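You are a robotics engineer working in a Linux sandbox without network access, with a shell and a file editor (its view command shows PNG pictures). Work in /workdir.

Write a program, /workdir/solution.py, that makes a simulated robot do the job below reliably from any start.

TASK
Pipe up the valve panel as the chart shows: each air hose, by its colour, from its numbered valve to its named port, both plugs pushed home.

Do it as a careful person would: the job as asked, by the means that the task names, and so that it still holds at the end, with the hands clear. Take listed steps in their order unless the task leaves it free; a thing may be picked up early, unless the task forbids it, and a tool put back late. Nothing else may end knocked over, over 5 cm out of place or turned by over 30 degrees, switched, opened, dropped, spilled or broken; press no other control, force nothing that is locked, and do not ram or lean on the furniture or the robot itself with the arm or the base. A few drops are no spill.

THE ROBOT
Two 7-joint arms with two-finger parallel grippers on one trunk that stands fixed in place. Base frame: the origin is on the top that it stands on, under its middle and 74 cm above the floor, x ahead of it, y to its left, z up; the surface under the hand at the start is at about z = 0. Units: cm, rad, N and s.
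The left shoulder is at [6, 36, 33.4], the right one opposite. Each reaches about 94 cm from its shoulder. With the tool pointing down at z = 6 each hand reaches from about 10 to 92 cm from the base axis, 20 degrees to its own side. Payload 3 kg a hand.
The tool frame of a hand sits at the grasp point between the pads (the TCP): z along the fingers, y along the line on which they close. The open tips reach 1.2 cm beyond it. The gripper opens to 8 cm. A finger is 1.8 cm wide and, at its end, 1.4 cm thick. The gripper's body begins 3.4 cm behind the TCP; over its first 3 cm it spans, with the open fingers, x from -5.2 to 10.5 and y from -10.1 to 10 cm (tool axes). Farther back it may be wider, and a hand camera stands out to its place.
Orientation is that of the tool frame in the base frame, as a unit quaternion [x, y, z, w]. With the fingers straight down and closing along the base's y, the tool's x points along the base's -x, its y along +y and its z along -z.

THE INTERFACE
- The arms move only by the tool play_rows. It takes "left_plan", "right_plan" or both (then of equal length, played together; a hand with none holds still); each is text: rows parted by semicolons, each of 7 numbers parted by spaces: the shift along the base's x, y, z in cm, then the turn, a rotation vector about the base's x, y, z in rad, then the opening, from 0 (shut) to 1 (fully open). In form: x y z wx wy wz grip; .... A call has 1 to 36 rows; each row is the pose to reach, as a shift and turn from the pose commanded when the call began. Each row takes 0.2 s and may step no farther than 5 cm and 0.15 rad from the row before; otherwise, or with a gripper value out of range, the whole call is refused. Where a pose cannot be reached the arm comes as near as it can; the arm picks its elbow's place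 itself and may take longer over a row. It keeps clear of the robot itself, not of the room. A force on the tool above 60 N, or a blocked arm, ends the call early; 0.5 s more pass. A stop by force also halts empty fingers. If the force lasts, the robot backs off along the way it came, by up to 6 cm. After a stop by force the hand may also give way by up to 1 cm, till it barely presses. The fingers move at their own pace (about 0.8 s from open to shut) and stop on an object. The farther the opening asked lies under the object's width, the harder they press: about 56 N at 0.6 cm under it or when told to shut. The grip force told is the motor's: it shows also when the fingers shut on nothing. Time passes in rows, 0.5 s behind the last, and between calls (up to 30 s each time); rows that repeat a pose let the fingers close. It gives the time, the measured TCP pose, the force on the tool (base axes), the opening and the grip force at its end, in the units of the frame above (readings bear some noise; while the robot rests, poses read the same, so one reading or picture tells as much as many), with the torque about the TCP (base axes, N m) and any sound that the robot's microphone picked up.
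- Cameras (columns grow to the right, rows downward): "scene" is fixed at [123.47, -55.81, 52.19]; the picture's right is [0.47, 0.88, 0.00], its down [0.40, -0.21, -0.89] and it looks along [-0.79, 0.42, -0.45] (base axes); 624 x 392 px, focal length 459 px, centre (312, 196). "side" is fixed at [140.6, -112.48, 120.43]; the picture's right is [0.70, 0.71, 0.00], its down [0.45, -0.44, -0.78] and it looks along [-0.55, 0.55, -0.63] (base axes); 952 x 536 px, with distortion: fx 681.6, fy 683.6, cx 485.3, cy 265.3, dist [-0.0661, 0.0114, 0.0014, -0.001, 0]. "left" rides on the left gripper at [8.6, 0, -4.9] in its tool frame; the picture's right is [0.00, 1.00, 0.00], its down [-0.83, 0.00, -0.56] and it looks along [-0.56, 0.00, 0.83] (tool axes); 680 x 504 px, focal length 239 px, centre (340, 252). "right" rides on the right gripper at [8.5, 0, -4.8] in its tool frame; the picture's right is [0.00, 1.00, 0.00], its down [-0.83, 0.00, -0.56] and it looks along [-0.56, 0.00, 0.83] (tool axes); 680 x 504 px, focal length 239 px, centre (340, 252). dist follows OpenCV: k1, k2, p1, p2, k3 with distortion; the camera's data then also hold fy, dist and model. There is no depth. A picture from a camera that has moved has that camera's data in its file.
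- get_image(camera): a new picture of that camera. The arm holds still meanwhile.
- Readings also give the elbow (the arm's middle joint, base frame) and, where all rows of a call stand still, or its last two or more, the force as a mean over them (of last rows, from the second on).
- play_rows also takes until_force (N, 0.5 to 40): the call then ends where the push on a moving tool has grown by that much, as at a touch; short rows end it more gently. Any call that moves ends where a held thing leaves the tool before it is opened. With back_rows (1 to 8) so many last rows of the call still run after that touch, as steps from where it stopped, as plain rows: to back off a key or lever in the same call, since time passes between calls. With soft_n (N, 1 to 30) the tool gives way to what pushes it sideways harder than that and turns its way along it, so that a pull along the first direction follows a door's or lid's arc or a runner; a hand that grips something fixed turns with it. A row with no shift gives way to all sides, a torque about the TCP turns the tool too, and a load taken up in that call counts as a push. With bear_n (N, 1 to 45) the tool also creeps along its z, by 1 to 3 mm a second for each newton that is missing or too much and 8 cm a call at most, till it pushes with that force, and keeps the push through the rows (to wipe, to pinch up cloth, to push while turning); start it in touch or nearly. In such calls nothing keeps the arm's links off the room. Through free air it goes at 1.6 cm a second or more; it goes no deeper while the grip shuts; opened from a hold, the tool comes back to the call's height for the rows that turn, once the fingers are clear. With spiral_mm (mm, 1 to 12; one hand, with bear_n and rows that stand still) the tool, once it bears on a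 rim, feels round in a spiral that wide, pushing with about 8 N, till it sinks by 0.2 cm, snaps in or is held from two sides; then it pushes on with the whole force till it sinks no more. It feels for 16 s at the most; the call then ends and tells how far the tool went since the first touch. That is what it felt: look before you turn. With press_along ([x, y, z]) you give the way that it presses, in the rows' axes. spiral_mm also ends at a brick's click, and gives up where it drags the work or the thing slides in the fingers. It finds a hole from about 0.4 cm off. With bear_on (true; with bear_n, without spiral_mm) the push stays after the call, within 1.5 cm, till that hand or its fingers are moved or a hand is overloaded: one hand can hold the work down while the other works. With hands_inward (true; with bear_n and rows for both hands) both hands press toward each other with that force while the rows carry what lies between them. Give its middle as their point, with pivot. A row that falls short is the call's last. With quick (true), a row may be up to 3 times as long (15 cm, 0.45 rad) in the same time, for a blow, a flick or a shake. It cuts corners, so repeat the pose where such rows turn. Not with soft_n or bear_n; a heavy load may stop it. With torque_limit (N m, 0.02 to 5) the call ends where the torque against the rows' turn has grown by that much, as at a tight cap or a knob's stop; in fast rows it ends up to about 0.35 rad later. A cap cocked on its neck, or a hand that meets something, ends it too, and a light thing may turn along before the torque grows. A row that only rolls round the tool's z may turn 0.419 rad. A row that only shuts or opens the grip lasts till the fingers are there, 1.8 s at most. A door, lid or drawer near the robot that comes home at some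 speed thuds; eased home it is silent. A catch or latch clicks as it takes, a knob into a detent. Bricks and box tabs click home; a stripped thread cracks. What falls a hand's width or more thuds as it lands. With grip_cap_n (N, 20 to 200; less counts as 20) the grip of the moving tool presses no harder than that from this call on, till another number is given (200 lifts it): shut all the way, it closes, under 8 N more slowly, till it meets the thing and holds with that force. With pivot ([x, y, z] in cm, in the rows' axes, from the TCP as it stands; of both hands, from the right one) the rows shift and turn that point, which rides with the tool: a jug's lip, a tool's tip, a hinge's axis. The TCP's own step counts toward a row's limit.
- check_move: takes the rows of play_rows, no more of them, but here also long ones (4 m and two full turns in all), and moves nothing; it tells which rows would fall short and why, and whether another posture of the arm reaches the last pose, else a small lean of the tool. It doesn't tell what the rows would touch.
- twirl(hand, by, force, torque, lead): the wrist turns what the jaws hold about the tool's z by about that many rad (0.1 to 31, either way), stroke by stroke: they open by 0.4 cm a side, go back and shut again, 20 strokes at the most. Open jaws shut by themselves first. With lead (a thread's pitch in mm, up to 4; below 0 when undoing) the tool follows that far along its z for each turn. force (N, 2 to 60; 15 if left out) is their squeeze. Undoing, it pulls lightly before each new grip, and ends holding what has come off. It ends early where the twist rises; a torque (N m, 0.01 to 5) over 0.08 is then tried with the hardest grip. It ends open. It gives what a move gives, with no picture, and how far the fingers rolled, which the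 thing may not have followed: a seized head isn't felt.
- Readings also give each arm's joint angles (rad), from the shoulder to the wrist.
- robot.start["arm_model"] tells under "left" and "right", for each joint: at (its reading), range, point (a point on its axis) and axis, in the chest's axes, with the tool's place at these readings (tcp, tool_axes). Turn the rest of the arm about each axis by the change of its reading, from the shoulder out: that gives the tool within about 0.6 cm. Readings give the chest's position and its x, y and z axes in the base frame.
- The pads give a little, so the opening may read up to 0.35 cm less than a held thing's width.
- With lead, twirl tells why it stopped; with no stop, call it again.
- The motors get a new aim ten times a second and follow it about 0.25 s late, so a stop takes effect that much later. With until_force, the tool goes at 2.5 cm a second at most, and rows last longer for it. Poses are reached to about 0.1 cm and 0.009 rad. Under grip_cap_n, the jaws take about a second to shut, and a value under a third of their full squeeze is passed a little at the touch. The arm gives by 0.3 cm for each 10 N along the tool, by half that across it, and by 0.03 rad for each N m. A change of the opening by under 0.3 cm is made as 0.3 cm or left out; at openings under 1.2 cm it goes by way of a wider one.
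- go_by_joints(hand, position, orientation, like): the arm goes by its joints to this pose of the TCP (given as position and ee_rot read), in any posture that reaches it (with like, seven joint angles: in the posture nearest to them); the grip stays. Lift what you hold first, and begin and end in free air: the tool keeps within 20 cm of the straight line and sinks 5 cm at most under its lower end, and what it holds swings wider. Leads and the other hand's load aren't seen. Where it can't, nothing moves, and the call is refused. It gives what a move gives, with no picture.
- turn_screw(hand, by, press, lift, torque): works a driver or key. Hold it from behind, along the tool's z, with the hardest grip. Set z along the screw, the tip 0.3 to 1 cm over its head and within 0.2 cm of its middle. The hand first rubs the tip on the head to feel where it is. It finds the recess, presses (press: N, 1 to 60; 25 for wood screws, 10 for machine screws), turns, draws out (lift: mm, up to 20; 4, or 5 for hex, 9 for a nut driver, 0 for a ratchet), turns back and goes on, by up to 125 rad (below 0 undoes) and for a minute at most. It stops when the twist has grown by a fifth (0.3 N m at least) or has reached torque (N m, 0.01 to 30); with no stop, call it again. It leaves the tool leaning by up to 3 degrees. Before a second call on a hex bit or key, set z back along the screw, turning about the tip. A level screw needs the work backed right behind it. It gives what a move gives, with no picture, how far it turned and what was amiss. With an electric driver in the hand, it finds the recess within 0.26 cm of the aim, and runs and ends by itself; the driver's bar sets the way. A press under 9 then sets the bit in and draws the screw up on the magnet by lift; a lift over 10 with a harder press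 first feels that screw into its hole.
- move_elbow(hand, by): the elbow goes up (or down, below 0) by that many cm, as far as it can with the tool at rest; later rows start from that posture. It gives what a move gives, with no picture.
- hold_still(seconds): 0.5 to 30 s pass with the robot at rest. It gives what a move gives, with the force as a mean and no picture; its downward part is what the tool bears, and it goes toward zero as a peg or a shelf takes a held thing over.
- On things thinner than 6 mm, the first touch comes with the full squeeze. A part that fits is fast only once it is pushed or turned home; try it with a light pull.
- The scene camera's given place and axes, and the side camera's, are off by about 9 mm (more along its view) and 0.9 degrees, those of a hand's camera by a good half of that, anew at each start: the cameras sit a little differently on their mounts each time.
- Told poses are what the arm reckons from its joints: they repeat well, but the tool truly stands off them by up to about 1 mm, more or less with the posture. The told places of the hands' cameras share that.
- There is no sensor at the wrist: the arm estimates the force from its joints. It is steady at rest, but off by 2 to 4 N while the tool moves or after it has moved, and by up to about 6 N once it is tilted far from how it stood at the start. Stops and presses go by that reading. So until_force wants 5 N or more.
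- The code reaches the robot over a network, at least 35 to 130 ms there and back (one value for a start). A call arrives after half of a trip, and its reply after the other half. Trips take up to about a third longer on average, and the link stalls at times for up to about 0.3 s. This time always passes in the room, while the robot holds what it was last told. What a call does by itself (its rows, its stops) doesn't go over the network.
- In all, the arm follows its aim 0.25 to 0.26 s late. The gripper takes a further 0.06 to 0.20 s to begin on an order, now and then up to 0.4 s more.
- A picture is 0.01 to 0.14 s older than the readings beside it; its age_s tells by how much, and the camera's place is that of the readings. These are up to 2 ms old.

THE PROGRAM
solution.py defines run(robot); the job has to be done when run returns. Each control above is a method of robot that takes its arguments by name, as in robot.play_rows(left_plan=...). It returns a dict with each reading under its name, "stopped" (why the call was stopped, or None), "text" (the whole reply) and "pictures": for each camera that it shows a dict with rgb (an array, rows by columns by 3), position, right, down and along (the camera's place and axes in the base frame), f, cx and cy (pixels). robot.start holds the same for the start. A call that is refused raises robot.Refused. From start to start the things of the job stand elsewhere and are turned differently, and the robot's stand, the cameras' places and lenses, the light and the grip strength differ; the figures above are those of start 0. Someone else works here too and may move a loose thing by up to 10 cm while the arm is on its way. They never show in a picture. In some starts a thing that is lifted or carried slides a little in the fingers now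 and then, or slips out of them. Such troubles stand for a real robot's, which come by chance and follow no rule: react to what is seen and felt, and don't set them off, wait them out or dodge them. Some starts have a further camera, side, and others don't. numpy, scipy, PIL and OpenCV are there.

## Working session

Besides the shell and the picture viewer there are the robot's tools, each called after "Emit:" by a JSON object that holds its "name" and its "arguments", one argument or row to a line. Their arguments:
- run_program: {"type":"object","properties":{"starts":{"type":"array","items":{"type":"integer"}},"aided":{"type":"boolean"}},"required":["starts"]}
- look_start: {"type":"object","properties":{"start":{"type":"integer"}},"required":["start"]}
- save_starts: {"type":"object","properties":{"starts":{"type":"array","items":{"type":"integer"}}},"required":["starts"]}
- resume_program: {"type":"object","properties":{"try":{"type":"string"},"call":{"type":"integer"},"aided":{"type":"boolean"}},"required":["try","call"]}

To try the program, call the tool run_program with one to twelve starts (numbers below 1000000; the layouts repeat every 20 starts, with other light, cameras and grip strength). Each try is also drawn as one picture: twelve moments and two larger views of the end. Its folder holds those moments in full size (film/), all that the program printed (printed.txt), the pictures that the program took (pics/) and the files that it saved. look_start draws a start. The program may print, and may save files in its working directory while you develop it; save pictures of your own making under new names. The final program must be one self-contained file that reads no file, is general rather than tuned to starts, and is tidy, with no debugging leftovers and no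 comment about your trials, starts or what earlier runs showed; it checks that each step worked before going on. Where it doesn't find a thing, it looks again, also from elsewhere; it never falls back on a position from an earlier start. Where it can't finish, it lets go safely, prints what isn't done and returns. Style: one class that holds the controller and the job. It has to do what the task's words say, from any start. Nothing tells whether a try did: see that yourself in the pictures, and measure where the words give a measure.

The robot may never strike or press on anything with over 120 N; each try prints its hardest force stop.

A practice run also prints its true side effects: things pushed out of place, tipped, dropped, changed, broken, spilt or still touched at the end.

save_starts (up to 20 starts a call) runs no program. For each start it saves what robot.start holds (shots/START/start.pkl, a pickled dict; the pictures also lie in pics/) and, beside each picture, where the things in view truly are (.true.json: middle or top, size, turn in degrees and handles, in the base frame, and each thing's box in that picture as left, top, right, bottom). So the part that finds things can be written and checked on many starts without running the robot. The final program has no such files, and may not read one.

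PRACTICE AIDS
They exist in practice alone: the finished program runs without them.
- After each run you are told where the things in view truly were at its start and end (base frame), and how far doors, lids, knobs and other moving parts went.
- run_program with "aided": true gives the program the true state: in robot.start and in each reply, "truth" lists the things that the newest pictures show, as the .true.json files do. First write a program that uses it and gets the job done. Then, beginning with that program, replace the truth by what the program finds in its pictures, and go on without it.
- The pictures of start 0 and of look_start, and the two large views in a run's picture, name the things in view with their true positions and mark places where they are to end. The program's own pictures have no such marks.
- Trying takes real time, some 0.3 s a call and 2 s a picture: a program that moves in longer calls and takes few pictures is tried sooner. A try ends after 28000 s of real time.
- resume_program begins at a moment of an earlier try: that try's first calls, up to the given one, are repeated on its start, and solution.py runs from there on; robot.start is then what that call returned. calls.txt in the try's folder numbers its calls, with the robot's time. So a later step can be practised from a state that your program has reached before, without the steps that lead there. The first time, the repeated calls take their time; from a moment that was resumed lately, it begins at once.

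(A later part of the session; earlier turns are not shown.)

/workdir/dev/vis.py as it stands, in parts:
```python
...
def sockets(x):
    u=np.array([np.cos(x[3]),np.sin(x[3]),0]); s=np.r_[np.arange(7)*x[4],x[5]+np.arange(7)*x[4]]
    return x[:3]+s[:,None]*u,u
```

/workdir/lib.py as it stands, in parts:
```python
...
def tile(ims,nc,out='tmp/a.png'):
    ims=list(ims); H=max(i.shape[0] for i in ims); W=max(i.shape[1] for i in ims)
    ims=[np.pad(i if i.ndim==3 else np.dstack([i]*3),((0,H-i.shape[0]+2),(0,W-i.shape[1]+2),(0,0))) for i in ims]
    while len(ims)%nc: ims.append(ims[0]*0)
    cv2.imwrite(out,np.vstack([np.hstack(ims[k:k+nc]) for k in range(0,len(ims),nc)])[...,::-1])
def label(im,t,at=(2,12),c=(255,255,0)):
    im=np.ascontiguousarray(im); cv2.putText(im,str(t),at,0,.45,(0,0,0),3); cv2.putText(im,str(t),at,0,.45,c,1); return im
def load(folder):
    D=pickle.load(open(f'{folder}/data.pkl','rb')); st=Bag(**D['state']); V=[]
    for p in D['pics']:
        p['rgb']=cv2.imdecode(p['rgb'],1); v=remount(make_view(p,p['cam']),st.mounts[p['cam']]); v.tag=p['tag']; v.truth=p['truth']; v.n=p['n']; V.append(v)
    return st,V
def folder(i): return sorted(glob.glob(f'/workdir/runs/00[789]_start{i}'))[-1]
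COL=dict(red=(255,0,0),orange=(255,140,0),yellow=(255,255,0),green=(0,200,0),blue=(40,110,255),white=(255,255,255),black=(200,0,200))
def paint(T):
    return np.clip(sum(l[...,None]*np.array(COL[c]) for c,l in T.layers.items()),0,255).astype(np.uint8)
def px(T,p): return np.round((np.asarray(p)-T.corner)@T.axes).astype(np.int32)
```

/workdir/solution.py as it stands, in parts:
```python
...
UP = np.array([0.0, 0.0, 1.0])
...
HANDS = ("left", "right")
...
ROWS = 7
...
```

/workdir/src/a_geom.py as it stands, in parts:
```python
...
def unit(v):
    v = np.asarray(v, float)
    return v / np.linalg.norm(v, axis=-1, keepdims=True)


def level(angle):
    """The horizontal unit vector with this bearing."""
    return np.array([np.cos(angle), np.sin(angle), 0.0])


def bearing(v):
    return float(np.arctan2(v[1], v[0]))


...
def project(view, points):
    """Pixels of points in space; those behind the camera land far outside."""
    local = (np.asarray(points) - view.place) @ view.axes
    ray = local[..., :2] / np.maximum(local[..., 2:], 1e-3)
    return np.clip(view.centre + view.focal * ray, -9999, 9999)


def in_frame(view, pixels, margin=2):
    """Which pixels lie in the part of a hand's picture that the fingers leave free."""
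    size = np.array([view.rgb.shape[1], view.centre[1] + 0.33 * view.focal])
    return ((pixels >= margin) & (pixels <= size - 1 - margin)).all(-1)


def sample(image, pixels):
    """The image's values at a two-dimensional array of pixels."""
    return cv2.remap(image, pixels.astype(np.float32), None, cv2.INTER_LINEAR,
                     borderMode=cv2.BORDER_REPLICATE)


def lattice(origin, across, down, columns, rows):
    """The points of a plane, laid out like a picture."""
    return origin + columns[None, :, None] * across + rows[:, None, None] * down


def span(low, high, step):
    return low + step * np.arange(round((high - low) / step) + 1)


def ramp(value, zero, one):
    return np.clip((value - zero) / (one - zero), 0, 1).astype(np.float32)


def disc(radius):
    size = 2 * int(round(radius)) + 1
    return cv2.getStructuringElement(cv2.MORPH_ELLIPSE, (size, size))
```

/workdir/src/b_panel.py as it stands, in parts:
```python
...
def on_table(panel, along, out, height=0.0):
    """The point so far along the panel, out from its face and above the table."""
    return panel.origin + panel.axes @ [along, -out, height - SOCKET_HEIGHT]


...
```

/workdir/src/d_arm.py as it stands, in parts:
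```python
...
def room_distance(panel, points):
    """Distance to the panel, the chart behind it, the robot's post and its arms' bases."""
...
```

View /workdir/tmp/a.png

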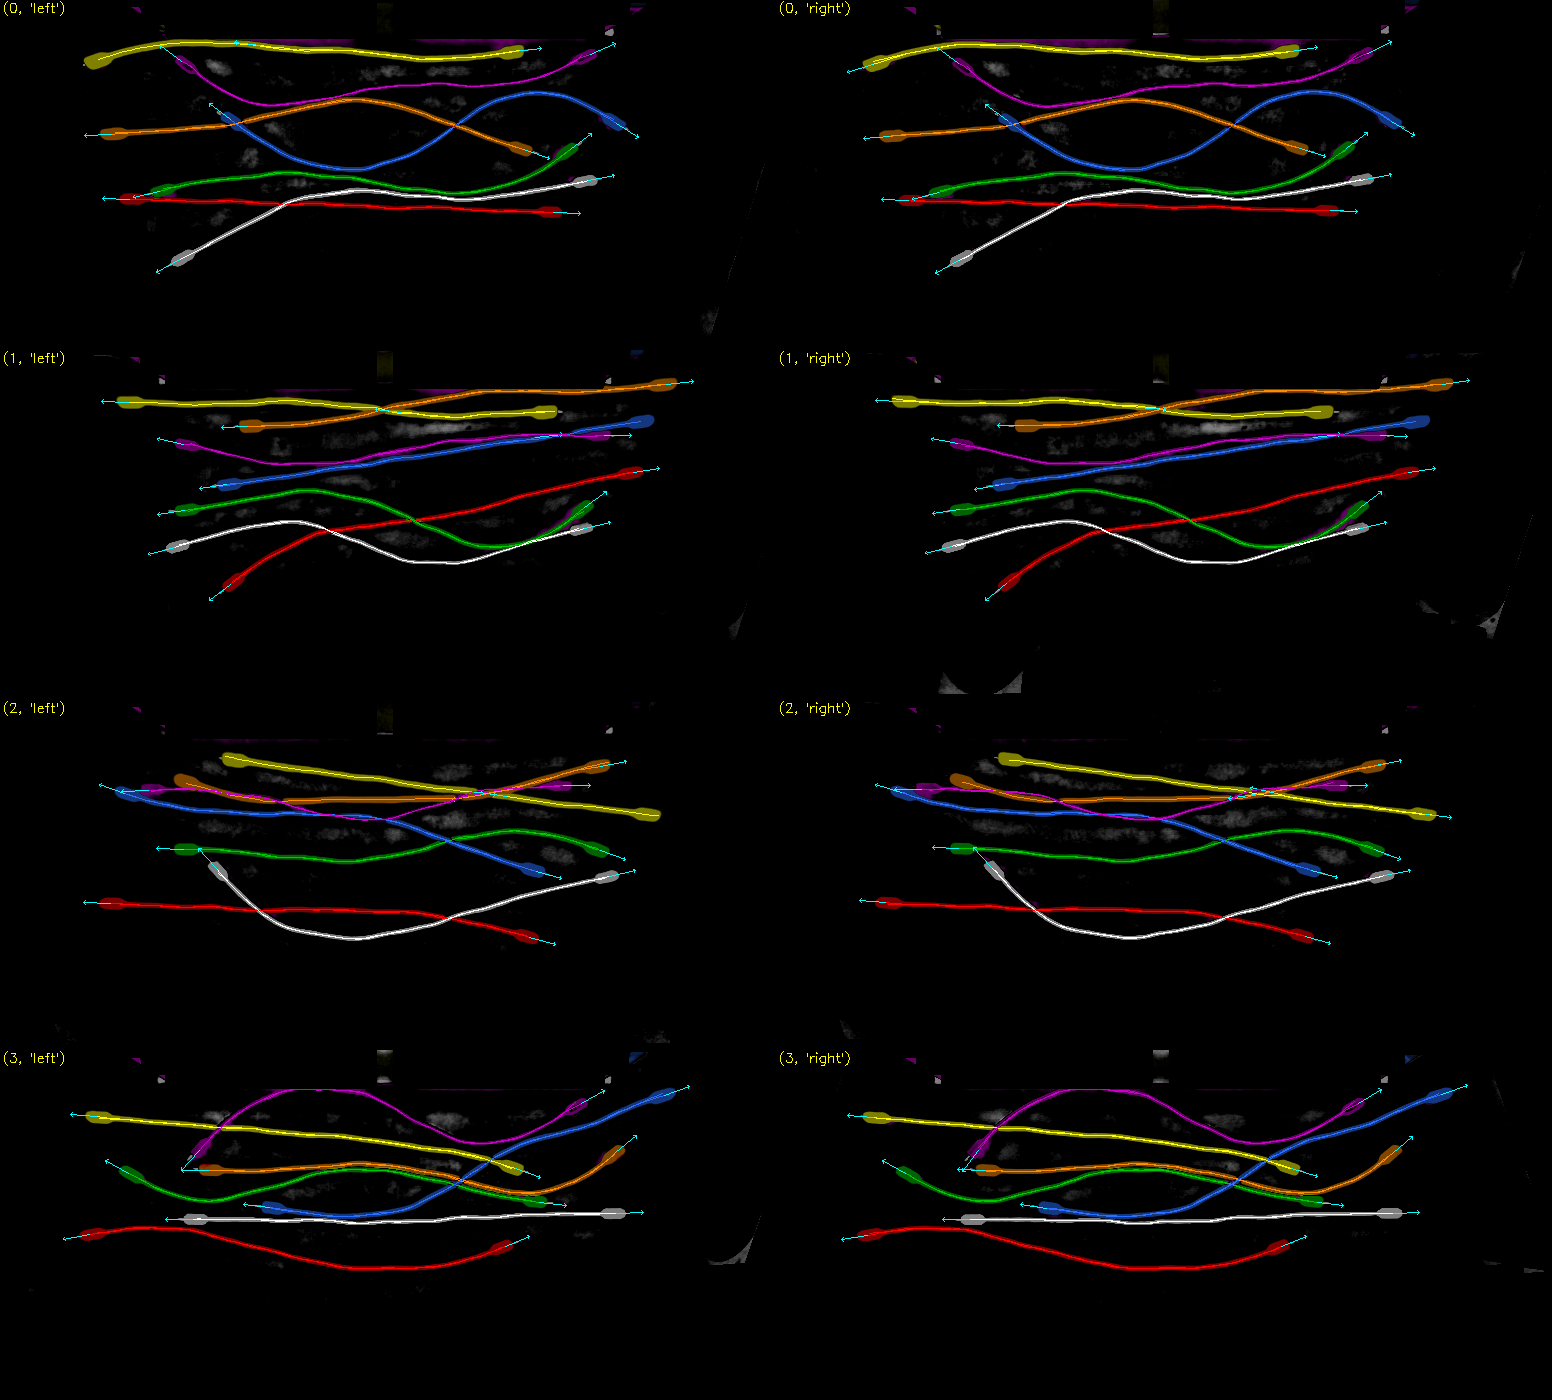

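```bash
cd /workdir && cat > src/c_hoses.py <<'E'
# ---------------------------------------------------------------- the hoses


def hue_and_chroma(colours):
    red, green, blue = np.moveaxis(colours, -1, 0)
    a, b = red - (green + blue) / 2, 0.866 * (green - blue)
    return (np.degrees(np.arctan2(b, a)) + 60) % 360 - 60, np.hypot(a, b)


def split_red_from_orange(hues):
    split = 11.0
    for _ in range(6):
        red, orange = hues[abs(hues - split + 9) < 9], hues[abs(hues - split - 9) < 9]
        if min(len(red), len(orange)) > 100:
            split = (np.median(red) + np.median(orange)) / 2
    return split


def map_table(view, panel, middle, size, step, split=None):
    """The table from above, as one layer of likeness (0 to 1) for each hose colour."""
    corner = middle - size[0] / 2 * panel.along + size[1] / 2 * panel.inward
    points = lattice(corner, panel.along, -panel.inward, *(span(0, side, step) for side in size))
    pixels, coarse = project(view, points), cv2.resize(points, (2 * size[0], 2 * size[1]))
    sight = np.min([room_distance(panel, coarse + part * (view.place - coarse))
                    for part in span(0, 0.7, 0.1)], axis=0)
    seen = in_frame(view, pixels) & (cv2.resize(sight, points.shape[1::-1]) > 0.8)
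    picture = sample(cv2.GaussianBlur(view.rgb, (0, 0), 0.6), pixels)
    picture[~seen] = np.median(picture[seen], axis=0) if seen.any() else 128
    balanced = picture / np.median(picture, axis=(0, 1))
    grey = np.uint8(np.clip(100 * balanced.mean(-1), 1, 255))
    ground = cv2.medianBlur(cv2.morphologyEx(cv2.blur(grey, (3, 3)), cv2.MORPH_CLOSE,
                                             disc(1.5 / step)), 2 * round(4.5 / step) + 1)
    hue, chroma = hue_and_chroma(balanced * 100 / np.maximum(ground, 80)[..., None])
    light, neutral = grey / np.maximum(ground, 70), ramp(chroma, 0.2, 0.1)
    split = split or split_red_from_orange(hue[chroma > 0.3])
    bands = {"red": (split - 22, split), "orange": (split, split + 20), "yellow": (split + 20, 65),
             "green": (105, 170), "blue": (190, 235)}
    signs = {colour: (ramp(hue, low - 2, low + 2) * ramp(hue, high + 2, high - 2) * chroma, 0.33)
             for colour, (low, high) in bands.items()}
    plates = np.maximum(abs(points[..., 0] - 2) - 4, abs(abs(points[..., 1]) - 36)) < 11
    signs["white"] = neutral * np.minimum(light - 1, 0.2), 0.14
    signs["black"] = neutral * (0.75 - light) * ~plates, 0.4
    layers = {}
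    for colour, (sign, least) in signs.items():
        full = max(np.quantile(sign * seen, 1 - 2 / (size[0] * size[1])), least)
        layers[colour] = ramp(sign * seen, 0.25 * full, 0.8 * full)
    return Bag(corner=corner, axes=np.column_stack([panel.along, -panel.inward]) / step, step=step,
               points=points, layers=layers, seen=seen, split=split, picture=picture)


def read_map(table, layer, points):
    pixels = (points - table.corner) @ table.axes
    return map_coordinates(layer, np.moveaxis(pixels[..., ::-1], -1, 0), order=1, mode="nearest")


def other_hoses(table, colour):
    return np.max([layer for name, layer in table.layers.items() if name != colour], axis=0)


def patch(place, heading, lengthwise, crosswise):
    """The points of a level rectangle, laid out about a place and a heading."""
    return lattice(place, level(heading), level(heading + np.pi / 2), lengthwise, crosswise)


def follow(table, gain, place):
    """The smooth line from a place that gathers the most gain: its score and its points."""
    bends, headings = span(-0.5, 0.5, 0.1), np.arange(6) * np.pi / 3
    lines, scores = np.tile(place, (6, 1, 1)), np.zeros(6)
    best, line = 0, lines[0]
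    for _ in range(HOSE_LENGTH + 8):
        headings = (headings[:, None] + bends).ravel()
        lines = np.repeat(lines, len(bends), axis=0)
        ends = lines[:, -1] + np.column_stack([np.cos(headings), np.sin(headings), 0 * headings])
        again = np.linalg.norm(lines - ends[:, None], axis=-1).min(1) < 0.8
        scores = (scores[:, None] - 3 * bends ** 2).ravel() + read_map(table, gain, ends) - again
        order = np.argsort(-scores)
        cells = np.round(np.column_stack([ends[:, :2] * 3, headings * 5])) @ [1e6, 1e3, 1]
        keep = order[np.sort(np.unique(cells[order], return_index=True)[1])[:80]]
        lines = np.concatenate([lines, ends[:, None]], axis=1)[keep]
        headings, scores = headings[keep], scores[keep]
        if scores[0] > best:
            best, line = scores[0], lines[0]
    return best, line


def find_hose(table, colour):
    """Points a centimetre apart along the hose of this colour, as far as it shows."""
    layer = cv2.GaussianBlur(table.layers[colour], (0, 0), 0.15 / table.step)
    covered = np.maximum(other_hoses(table, colour), ~table.seen)
    gain = np.maximum(layer, 0.15 * covered) - 0.25
    _, pieces, sizes, _ = cv2.connectedComponentsWithStats(np.uint8(layer > 0.4))
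    found = [(0, np.empty((0, 3)))]
    for piece in 1 + np.argsort(-sizes[1:, cv2.CC_STAT_AREA])[:3]:
        seed = table.points[pieces == piece][layer[pieces == piece].argmax()]
        if not any((np.linalg.norm(line - seed, axis=1) < 1).any() for _, line in found):
            found.append(follow(table, gain, follow(table, gain, seed)[1][-1]))
    return max(found, key=lambda pair: pair[0])[1]


def plug_pattern():
    """Where a plug and its hose's end show their colour from above, and how much that counts."""
    lengthwise, crosswise = span(-4.0, 3.4, 0.15), span(-1.35, 1.35, 0.15)
    ahead, aside = np.meshgrid(lengthwise, abs(crosswise))
    radius = np.interp(ahead, [-2.3, -1.6], [0.33, 0.78])
    shown = ramp(aside - radius, 0.15, -0.15) * ramp(ahead, 0.9, 0.6)
    weight = np.where(ahead < -2.6, 0.6, 1.0) * ~((aside < 0.5) & (ahead > 0.9) & (ahead < 2.3))
    return Bag(lengthwise=lengthwise, crosswise=crosswise, shown=shown,
               weight=weight / np.linalg.norm(weight * shown))


PLUG_PATTERN = plug_pattern()


def fit_plug(table, colour, place, heading):
    """The plug of this colour near a place and heading, with the share of it that fits badly."""
    pattern, nudges = PLUG_PATTERN, 0.03 * np.eye(3)

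    def misfits(values):
        points = patch(np.r_[values[:2], 0], values[2], pattern.lengthwise, pattern.crosswise)
        shown = read_map(table, table.layers[colour], points)
        return (pattern.weight * (shown - pattern.shown)).ravel()

    def slopes(values):
        return np.transpose([misfits(values + n) - misfits(values - n) for n in nudges]) / 0.06

    spots = patch(place, heading, span(-2.4, 1.8, 0.6), span(-1, 1, 0.5)).reshape(-1, 3)
    start = min((np.r_[spot[:2], heading + swing] for spot in spots for swing in (-0.3, 0, 0.3)),
                key=lambda values: (misfits(values) ** 2).sum())
    fit = least_squares(misfits, start, slopes, max_nfev=15)
    return Bag(colour=colour, place=np.r_[fit.x[:2], table.corner[2]], heading=fit.x[2],
               doubt=2 * fit.cost)


E
cat > tmp/t.py <<'E'
exec(open('lib.py').read())
ims=[]; errs=[]; D=[];N=[]
for i in range(20):
    if i==15: continue
    st,V=load(folder(i)); P=st.panel
    for h in HANDS:
        v=[v for v in V if v.tag.startswith('run') and v.camera==h][0]
        t=time.time(); T=map_table(v,P,on_table(P,30,21,.7),(116,52),.15); t1=time.time()-t
        im=paint(T)//2; out=[]
        for c in T.layers:
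            L=find_hose(T,c); N.append(len(L))
            ps=[fit_plug(T,c,l[0],bearing(l[0]-l[3])) for l in (L,L[::-1])] if len(L)>4 else []
            D+=[p.doubt for p in ps]
            if len(L)<62 or len(L)>69 or max(p.doubt for p in ps)>.25: out.append((c,len(L),[round(float(p.doubt),2) for p in ps]))
            if len(L): cv2.polylines(im,[px(T,L)],False,COL[c])
            for p in ps:
                cv2.arrowedLine(im,px(T,p.place),px(T,p.place+4*level(p.heading)),(0,255,255))
                tr=[np.array(x['middle']) for x in v.truth if x['name']==c+' hose plug']
                if len(tr)==2:
                    d=min((p.place-x for x in tr),key=np.linalg.norm); errs.append([d@level(p.heading),d@level(p.heading+np.pi/2),d[2]])
        if out: print(i,h[0],round(time.time()-t,1),out); ims.append(label(im,(i,h))); ims.append(T.picture)
print(np.percentile(errs,[1,10,50,90,99],axis=0).T,np.percentile(D,[50,90,99]),np.percentile(N,[5,50,95]))
tile(ims[:8],2)
E
python3 - <<'E'
exec(open('/workdir/lib.py').read())
st,V=load(folder(0)); print(V[-1].truth[1])
E
python3 tmp/t.py
```

```text
{'name': 'blue hose plug', 'centre': [28.4, -7.1, 1.3], 'size': [1.4, 1.6, 4.4], 'yaw': 91.0, 'tilt': 93, 'foot_top_z': [0.5, 2.2]}Traceback (most recent call last):
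  File "/workdir/tmp/t.py", line 18, in <module>
    tr=[np.array(x['middle']) for x in v.truth if x['name']==c+' hose plug']
                 ~^^^^^^^^^^
KeyError: 'middle'
```

```bash
cd /workdir && sed -i "s/x\['middle'\]/x['centre']/" tmp/t.py && python3 tmp/t.py
```

```text
3 l 1.6 [('black', 66, [0.27, 0.08])]
3 r 1.6 [('black', 66, [0.12, 0.31])]
5 l 1.5 [('white', 67, [0.33, 0.07])]
5 r 1.7 [('white', 32, [0.66, 0.09])]
9 l 1.3 [('black', 66, [0.14, 0.32])]
16 l 1.7 [('orange', 66, [0.29, 0.04]), ('white', 66, [0.29, 0.33])]
16 r 1.6 [('white', 66, [0.28, 0.26])]
17 l 1.4 [('white', 66, [0.35, 0.07])]
17 r 1.5 [('white', 66, [0.54, 0.14])]
[[-0.313 -0.146  0.046  0.236  0.46 ]
 [-0.384 -0.156  0.008  0.132  0.263]
 [-0.244 -0.107 -0.011  0.042  0.043]] [0.043 0.114 0.315] [66. 66. 67.]
```

View /workdir/tmp/a.png

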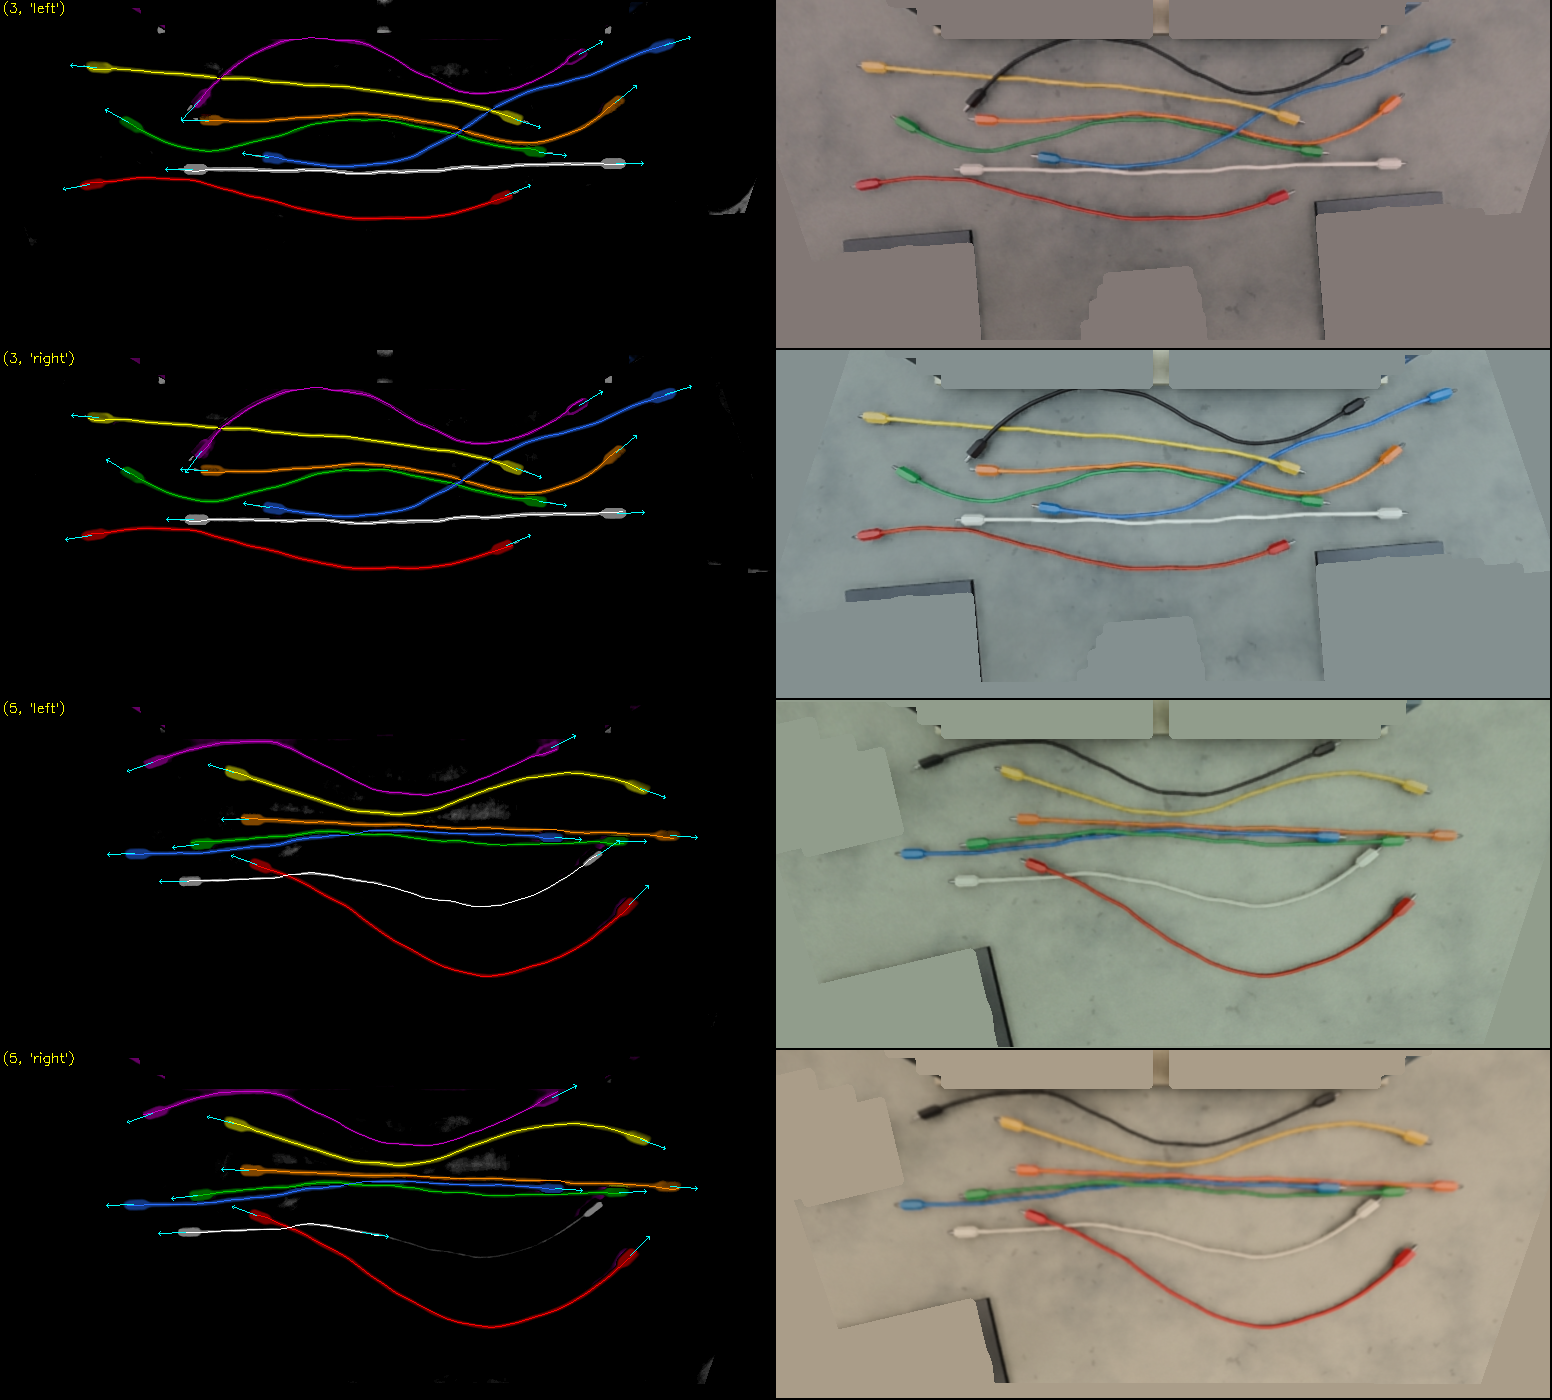

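```bash
cd /workdir && python3 - <<'E'
s=open('src/c_hoses.py').read()
s=s.replace('''    signs["white"] = neutral * np.minimum(light - 1, 0.2), 0.14
    signs["black"] = neutral * (0.75 - light) * ~plates, 0.4
''','''    ridge = grey / cv2.morphologyEx(grey, cv2.MORPH_OPEN, disc(1.2 / step)) - 1
    signs["white"] = neutral * ramp(light, 0.96, 1.05) * np.minimum(ridge - 0.05, 0.25), 0.2
    signs["black"] = neutral * np.minimum(0.75 - light, 0.32) * ~plates, 0.32
''')
s=s.replace('''    bands = {"red": (split - 22, split), "orange": (split, split + 20), "yellow": (split + 20, 65),
             "green": (105, 170), "blue": (190, 235)}
    signs = {colour: (ramp(hue, low - 2, low + 2) * ramp(hue, high + 2, high - 2) * chroma, 0.33)
             for colour, (low, high) in bands.items()}
''','''    signs = {colour: (share * chroma, 0.33) for colour, share in name_hues(hue, split).items()}
''').replace('''def map_table(''','''def name_hues(hue, split):
    bands = {"red": (split - 22, split), "orange": (split, split + 20), "yellow": (split + 20, 65),
             "green": (105, 170), "blue": (190, 235)}
    return {colour: ramp(hue, low - 2, low + 2) * ramp(hue, high + 2, high - 2)
            for colour, (low, high) in bands.items()}


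def map_table(''')
open('src/c_hoses.py','w').write(s)
E
python3 tmp/t.py
cat > src/c_tchart.py <<'E'
# ---------------------------------------------------------------- the chart


def chart_plane(panel):
    down = -0.5 * panel.inward - 0.866 * UP
    return lattice(on_table(panel, 30, -12), panel.along, down, span(-20, 24, 0.1),
                   span(-27, -2, 0.1))


def label_plane(panel, socket):
    return lattice(socket, panel.along, -UP, span(-2.05, 2.05, 0.05), span(-3.8, -1.5, 0.05))


def word_shape(ink):
    """A word's picture cut to its ink and brought to one size, as a unit vector."""
    ink = ramp(ink, np.percentile(ink, 25), np.percentile(ink, 99) + 1e-3)
    left, top, width, height = cv2.boundingRect(np.uint8(ink > 0.45))
    word = cv2.resize(ink[top:top + max(height, 1), left:left + max(width, 1)], (64, 16))
    word = cv2.GaussianBlur(word, (0, 0), 1.0) - cv2.GaussianBlur(word, (0, 0), 6.0)
    return unit(word.ravel() + 1e-9)


def read_chart(chart_view, label_view, panel):
    """For each colour the numbers of its valve's and its port's socket; None if unsure."""
    sheet = sample(chart_view.rgb, project(chart_view, chart_plane(panel)))
    sheet = np.float32(sheet / np.percentile(sheet, 75, axis=(0, 1)))
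    (hue, chroma), grey = hue_and_chroma(sheet), sheet.mean(-1)
    shares = name_hues(hue, split_red_from_orange(hue[chroma > 0.3]))
    masks = {colour: share * chroma > 0.22 for colour, share in shares.items()}
    masks["black"] = (grey < 0.45) & (chroma < 0.12) & (masks["red"].mean(0) > 0.01)
    middles, spreads = {}, []
    for colour, mask in masks.items():
        mask = cv2.morphologyEx(np.uint8(mask), cv2.MORPH_OPEN, disc(4))
        spots = np.argwhere(mask)[:, ::-1]
        if len(spots) < 600:
            return None
        ends = [spots[abs(spots[:, 0] - x) < 15].mean(0) for x in np.percentile(spots[:, 0], [1, 99])]
        middles[colour] = np.mean(ends, axis=0)
        spreads.append(ends[1] - ends[0])
    bar, colours = np.median(spreads, axis=0), sorted(middles, key=lambda c: middles[c][1])
    places = np.array([middles[colour] for colour in colours])
    gaps = np.diff(places[:, 1])
    rows = np.r_[0, np.cumsum(np.round(gaps / np.median(gaps)))].astype(int)
    if rows[-1] >= ROWS or len(set(rows)) < len(rows):
        return None
    down, first = np.polyfit(rows, places, 1)
    labels = np.array([word_shape(sample(label_view.rgb, project(
        label_view, label_plane(panel, socket))).mean(-1)) for socket in panel.sockets[ROWS:]])
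    best, chart = 0.45, None
    for white in set(range(rows[-1] - ROWS + 1, ROWS)) - set(rows):
        order = sorted(zip([*rows, white], [*colours, "white"]))
        words = np.array([word_shape(-sample(grey, lattice(
            first + row * down, bar, down, span(0.565, 1.08, 0.004), span(-0.5, 0.5, 0.04))))
            for row, _ in order])
        likeness = words @ labels.T
        valves, ports = linear_sum_assignment(-likeness)
        if likeness[valves, ports].min() > best:
            best = likeness[valves, ports].min()
            chart = {order[valve][1]: (valve, ROWS + port) for valve, port in zip(valves, ports)}
            read_chart.info = best, np.sort(likeness.ravel())[-8]
    return chart


E
cat > tmp/t2.py <<'E'
exec(open('lib.py').read())
want={'blue':(0,9),'red':(1,7),'yellow':(2,8),'green':(3,11),'black':(4,10),'white':(5,13),'orange':(6,12)}
for i in range(20):
    st,V=load(folder(i)); P=st.panel
    lp=np.array([label_plane(P,s)[[0,-1],[0,-1]] for s in P.sockets[7:]])
    Ls=[v for v in V[2:] if in_frame(v,project(v,lp)).all() and v.place[2]<28]
    out=[]
    for k,cv in enumerate(V[:2]):
        c=read_chart(cv,Ls[-k],P); out.append(None if c is None else (c==want,np.round(read_chart.info,2).tolist()))
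    print(i,len(Ls),out)
E
python3 tmp/t2.py | sed 's/0000[0-9]*//g; s/9999[0-9]*//g'
```

```text
2 r 1.5 [('black', 66, [0.09, 0.25])]
3 r 1.6 [('black', 66, [0.16, 0.36])]
5 l 1.4 [('black', 68, [0.13, 0.34])]
5 r 1.6 [('white', 67, [0.27, 0.03]), ('black', 68, [0.13, 0.33])]
10 l 1.6 [('black', 66, [0.28, 0.08])]
11 l 1.9 [('black', 67, [0.28, 0.06])]
12 r 1.6 [('black', 67, [0.09, 0.3])]
13 l 1.6 [('black', 66, [0.49, 0.04])]
13 r 1.7 [('black', 66, [0.3, 0.06])]
16 l 1.8 [('orange', 66, [0.29, 0.04])]
17 l 1.6 [('black', 66, [0.06, 0.27])]
17 r 1.5 [('white', 66, [0.36, 0.04])]
18 l 1.6 [('black', 67, [0.34, 0.18])]
18 r 1.5 [('black', 67, [0.43, 0.16])]
19 l 1.6 [('black', 67, [0.12, 0.3])]
[[-0.302 -0.142  0.05   0.257  0.507]
 [-0.384 -0.156  0.009  0.124  0.263]
 [-0.244 -0.107 -0.011  0.042  0.043]] [0.044 0.113 0.336] [66.   66.   67.75]
0 1 [None, (True, [0.82, 0.32])]
1 1 [(True, [0.64, 0.36]), (True, [0.62, 0.34])]
2 2 [(True, [0.61, 0.46]), None]
3 1 [(True, [0.75, 0.34]), (True, [0.64, 0.3])]
4 1 [None, (True, [0.76, 0.31])]
5 1 [None, (True, [0.51, 0.35])]
6 1 [None, (True, [0.84, 0.29])]Traceback (most recent call last):
  File "/workdir/tmp/t2.py", line 9, in <module>
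    c=read_chart(cv,Ls[-k],P); out.append(None if c is None else (c==want,np.round(read_chart.info,2).tolist()))
                    ~~^^^^
IndexError: list index out of range
```

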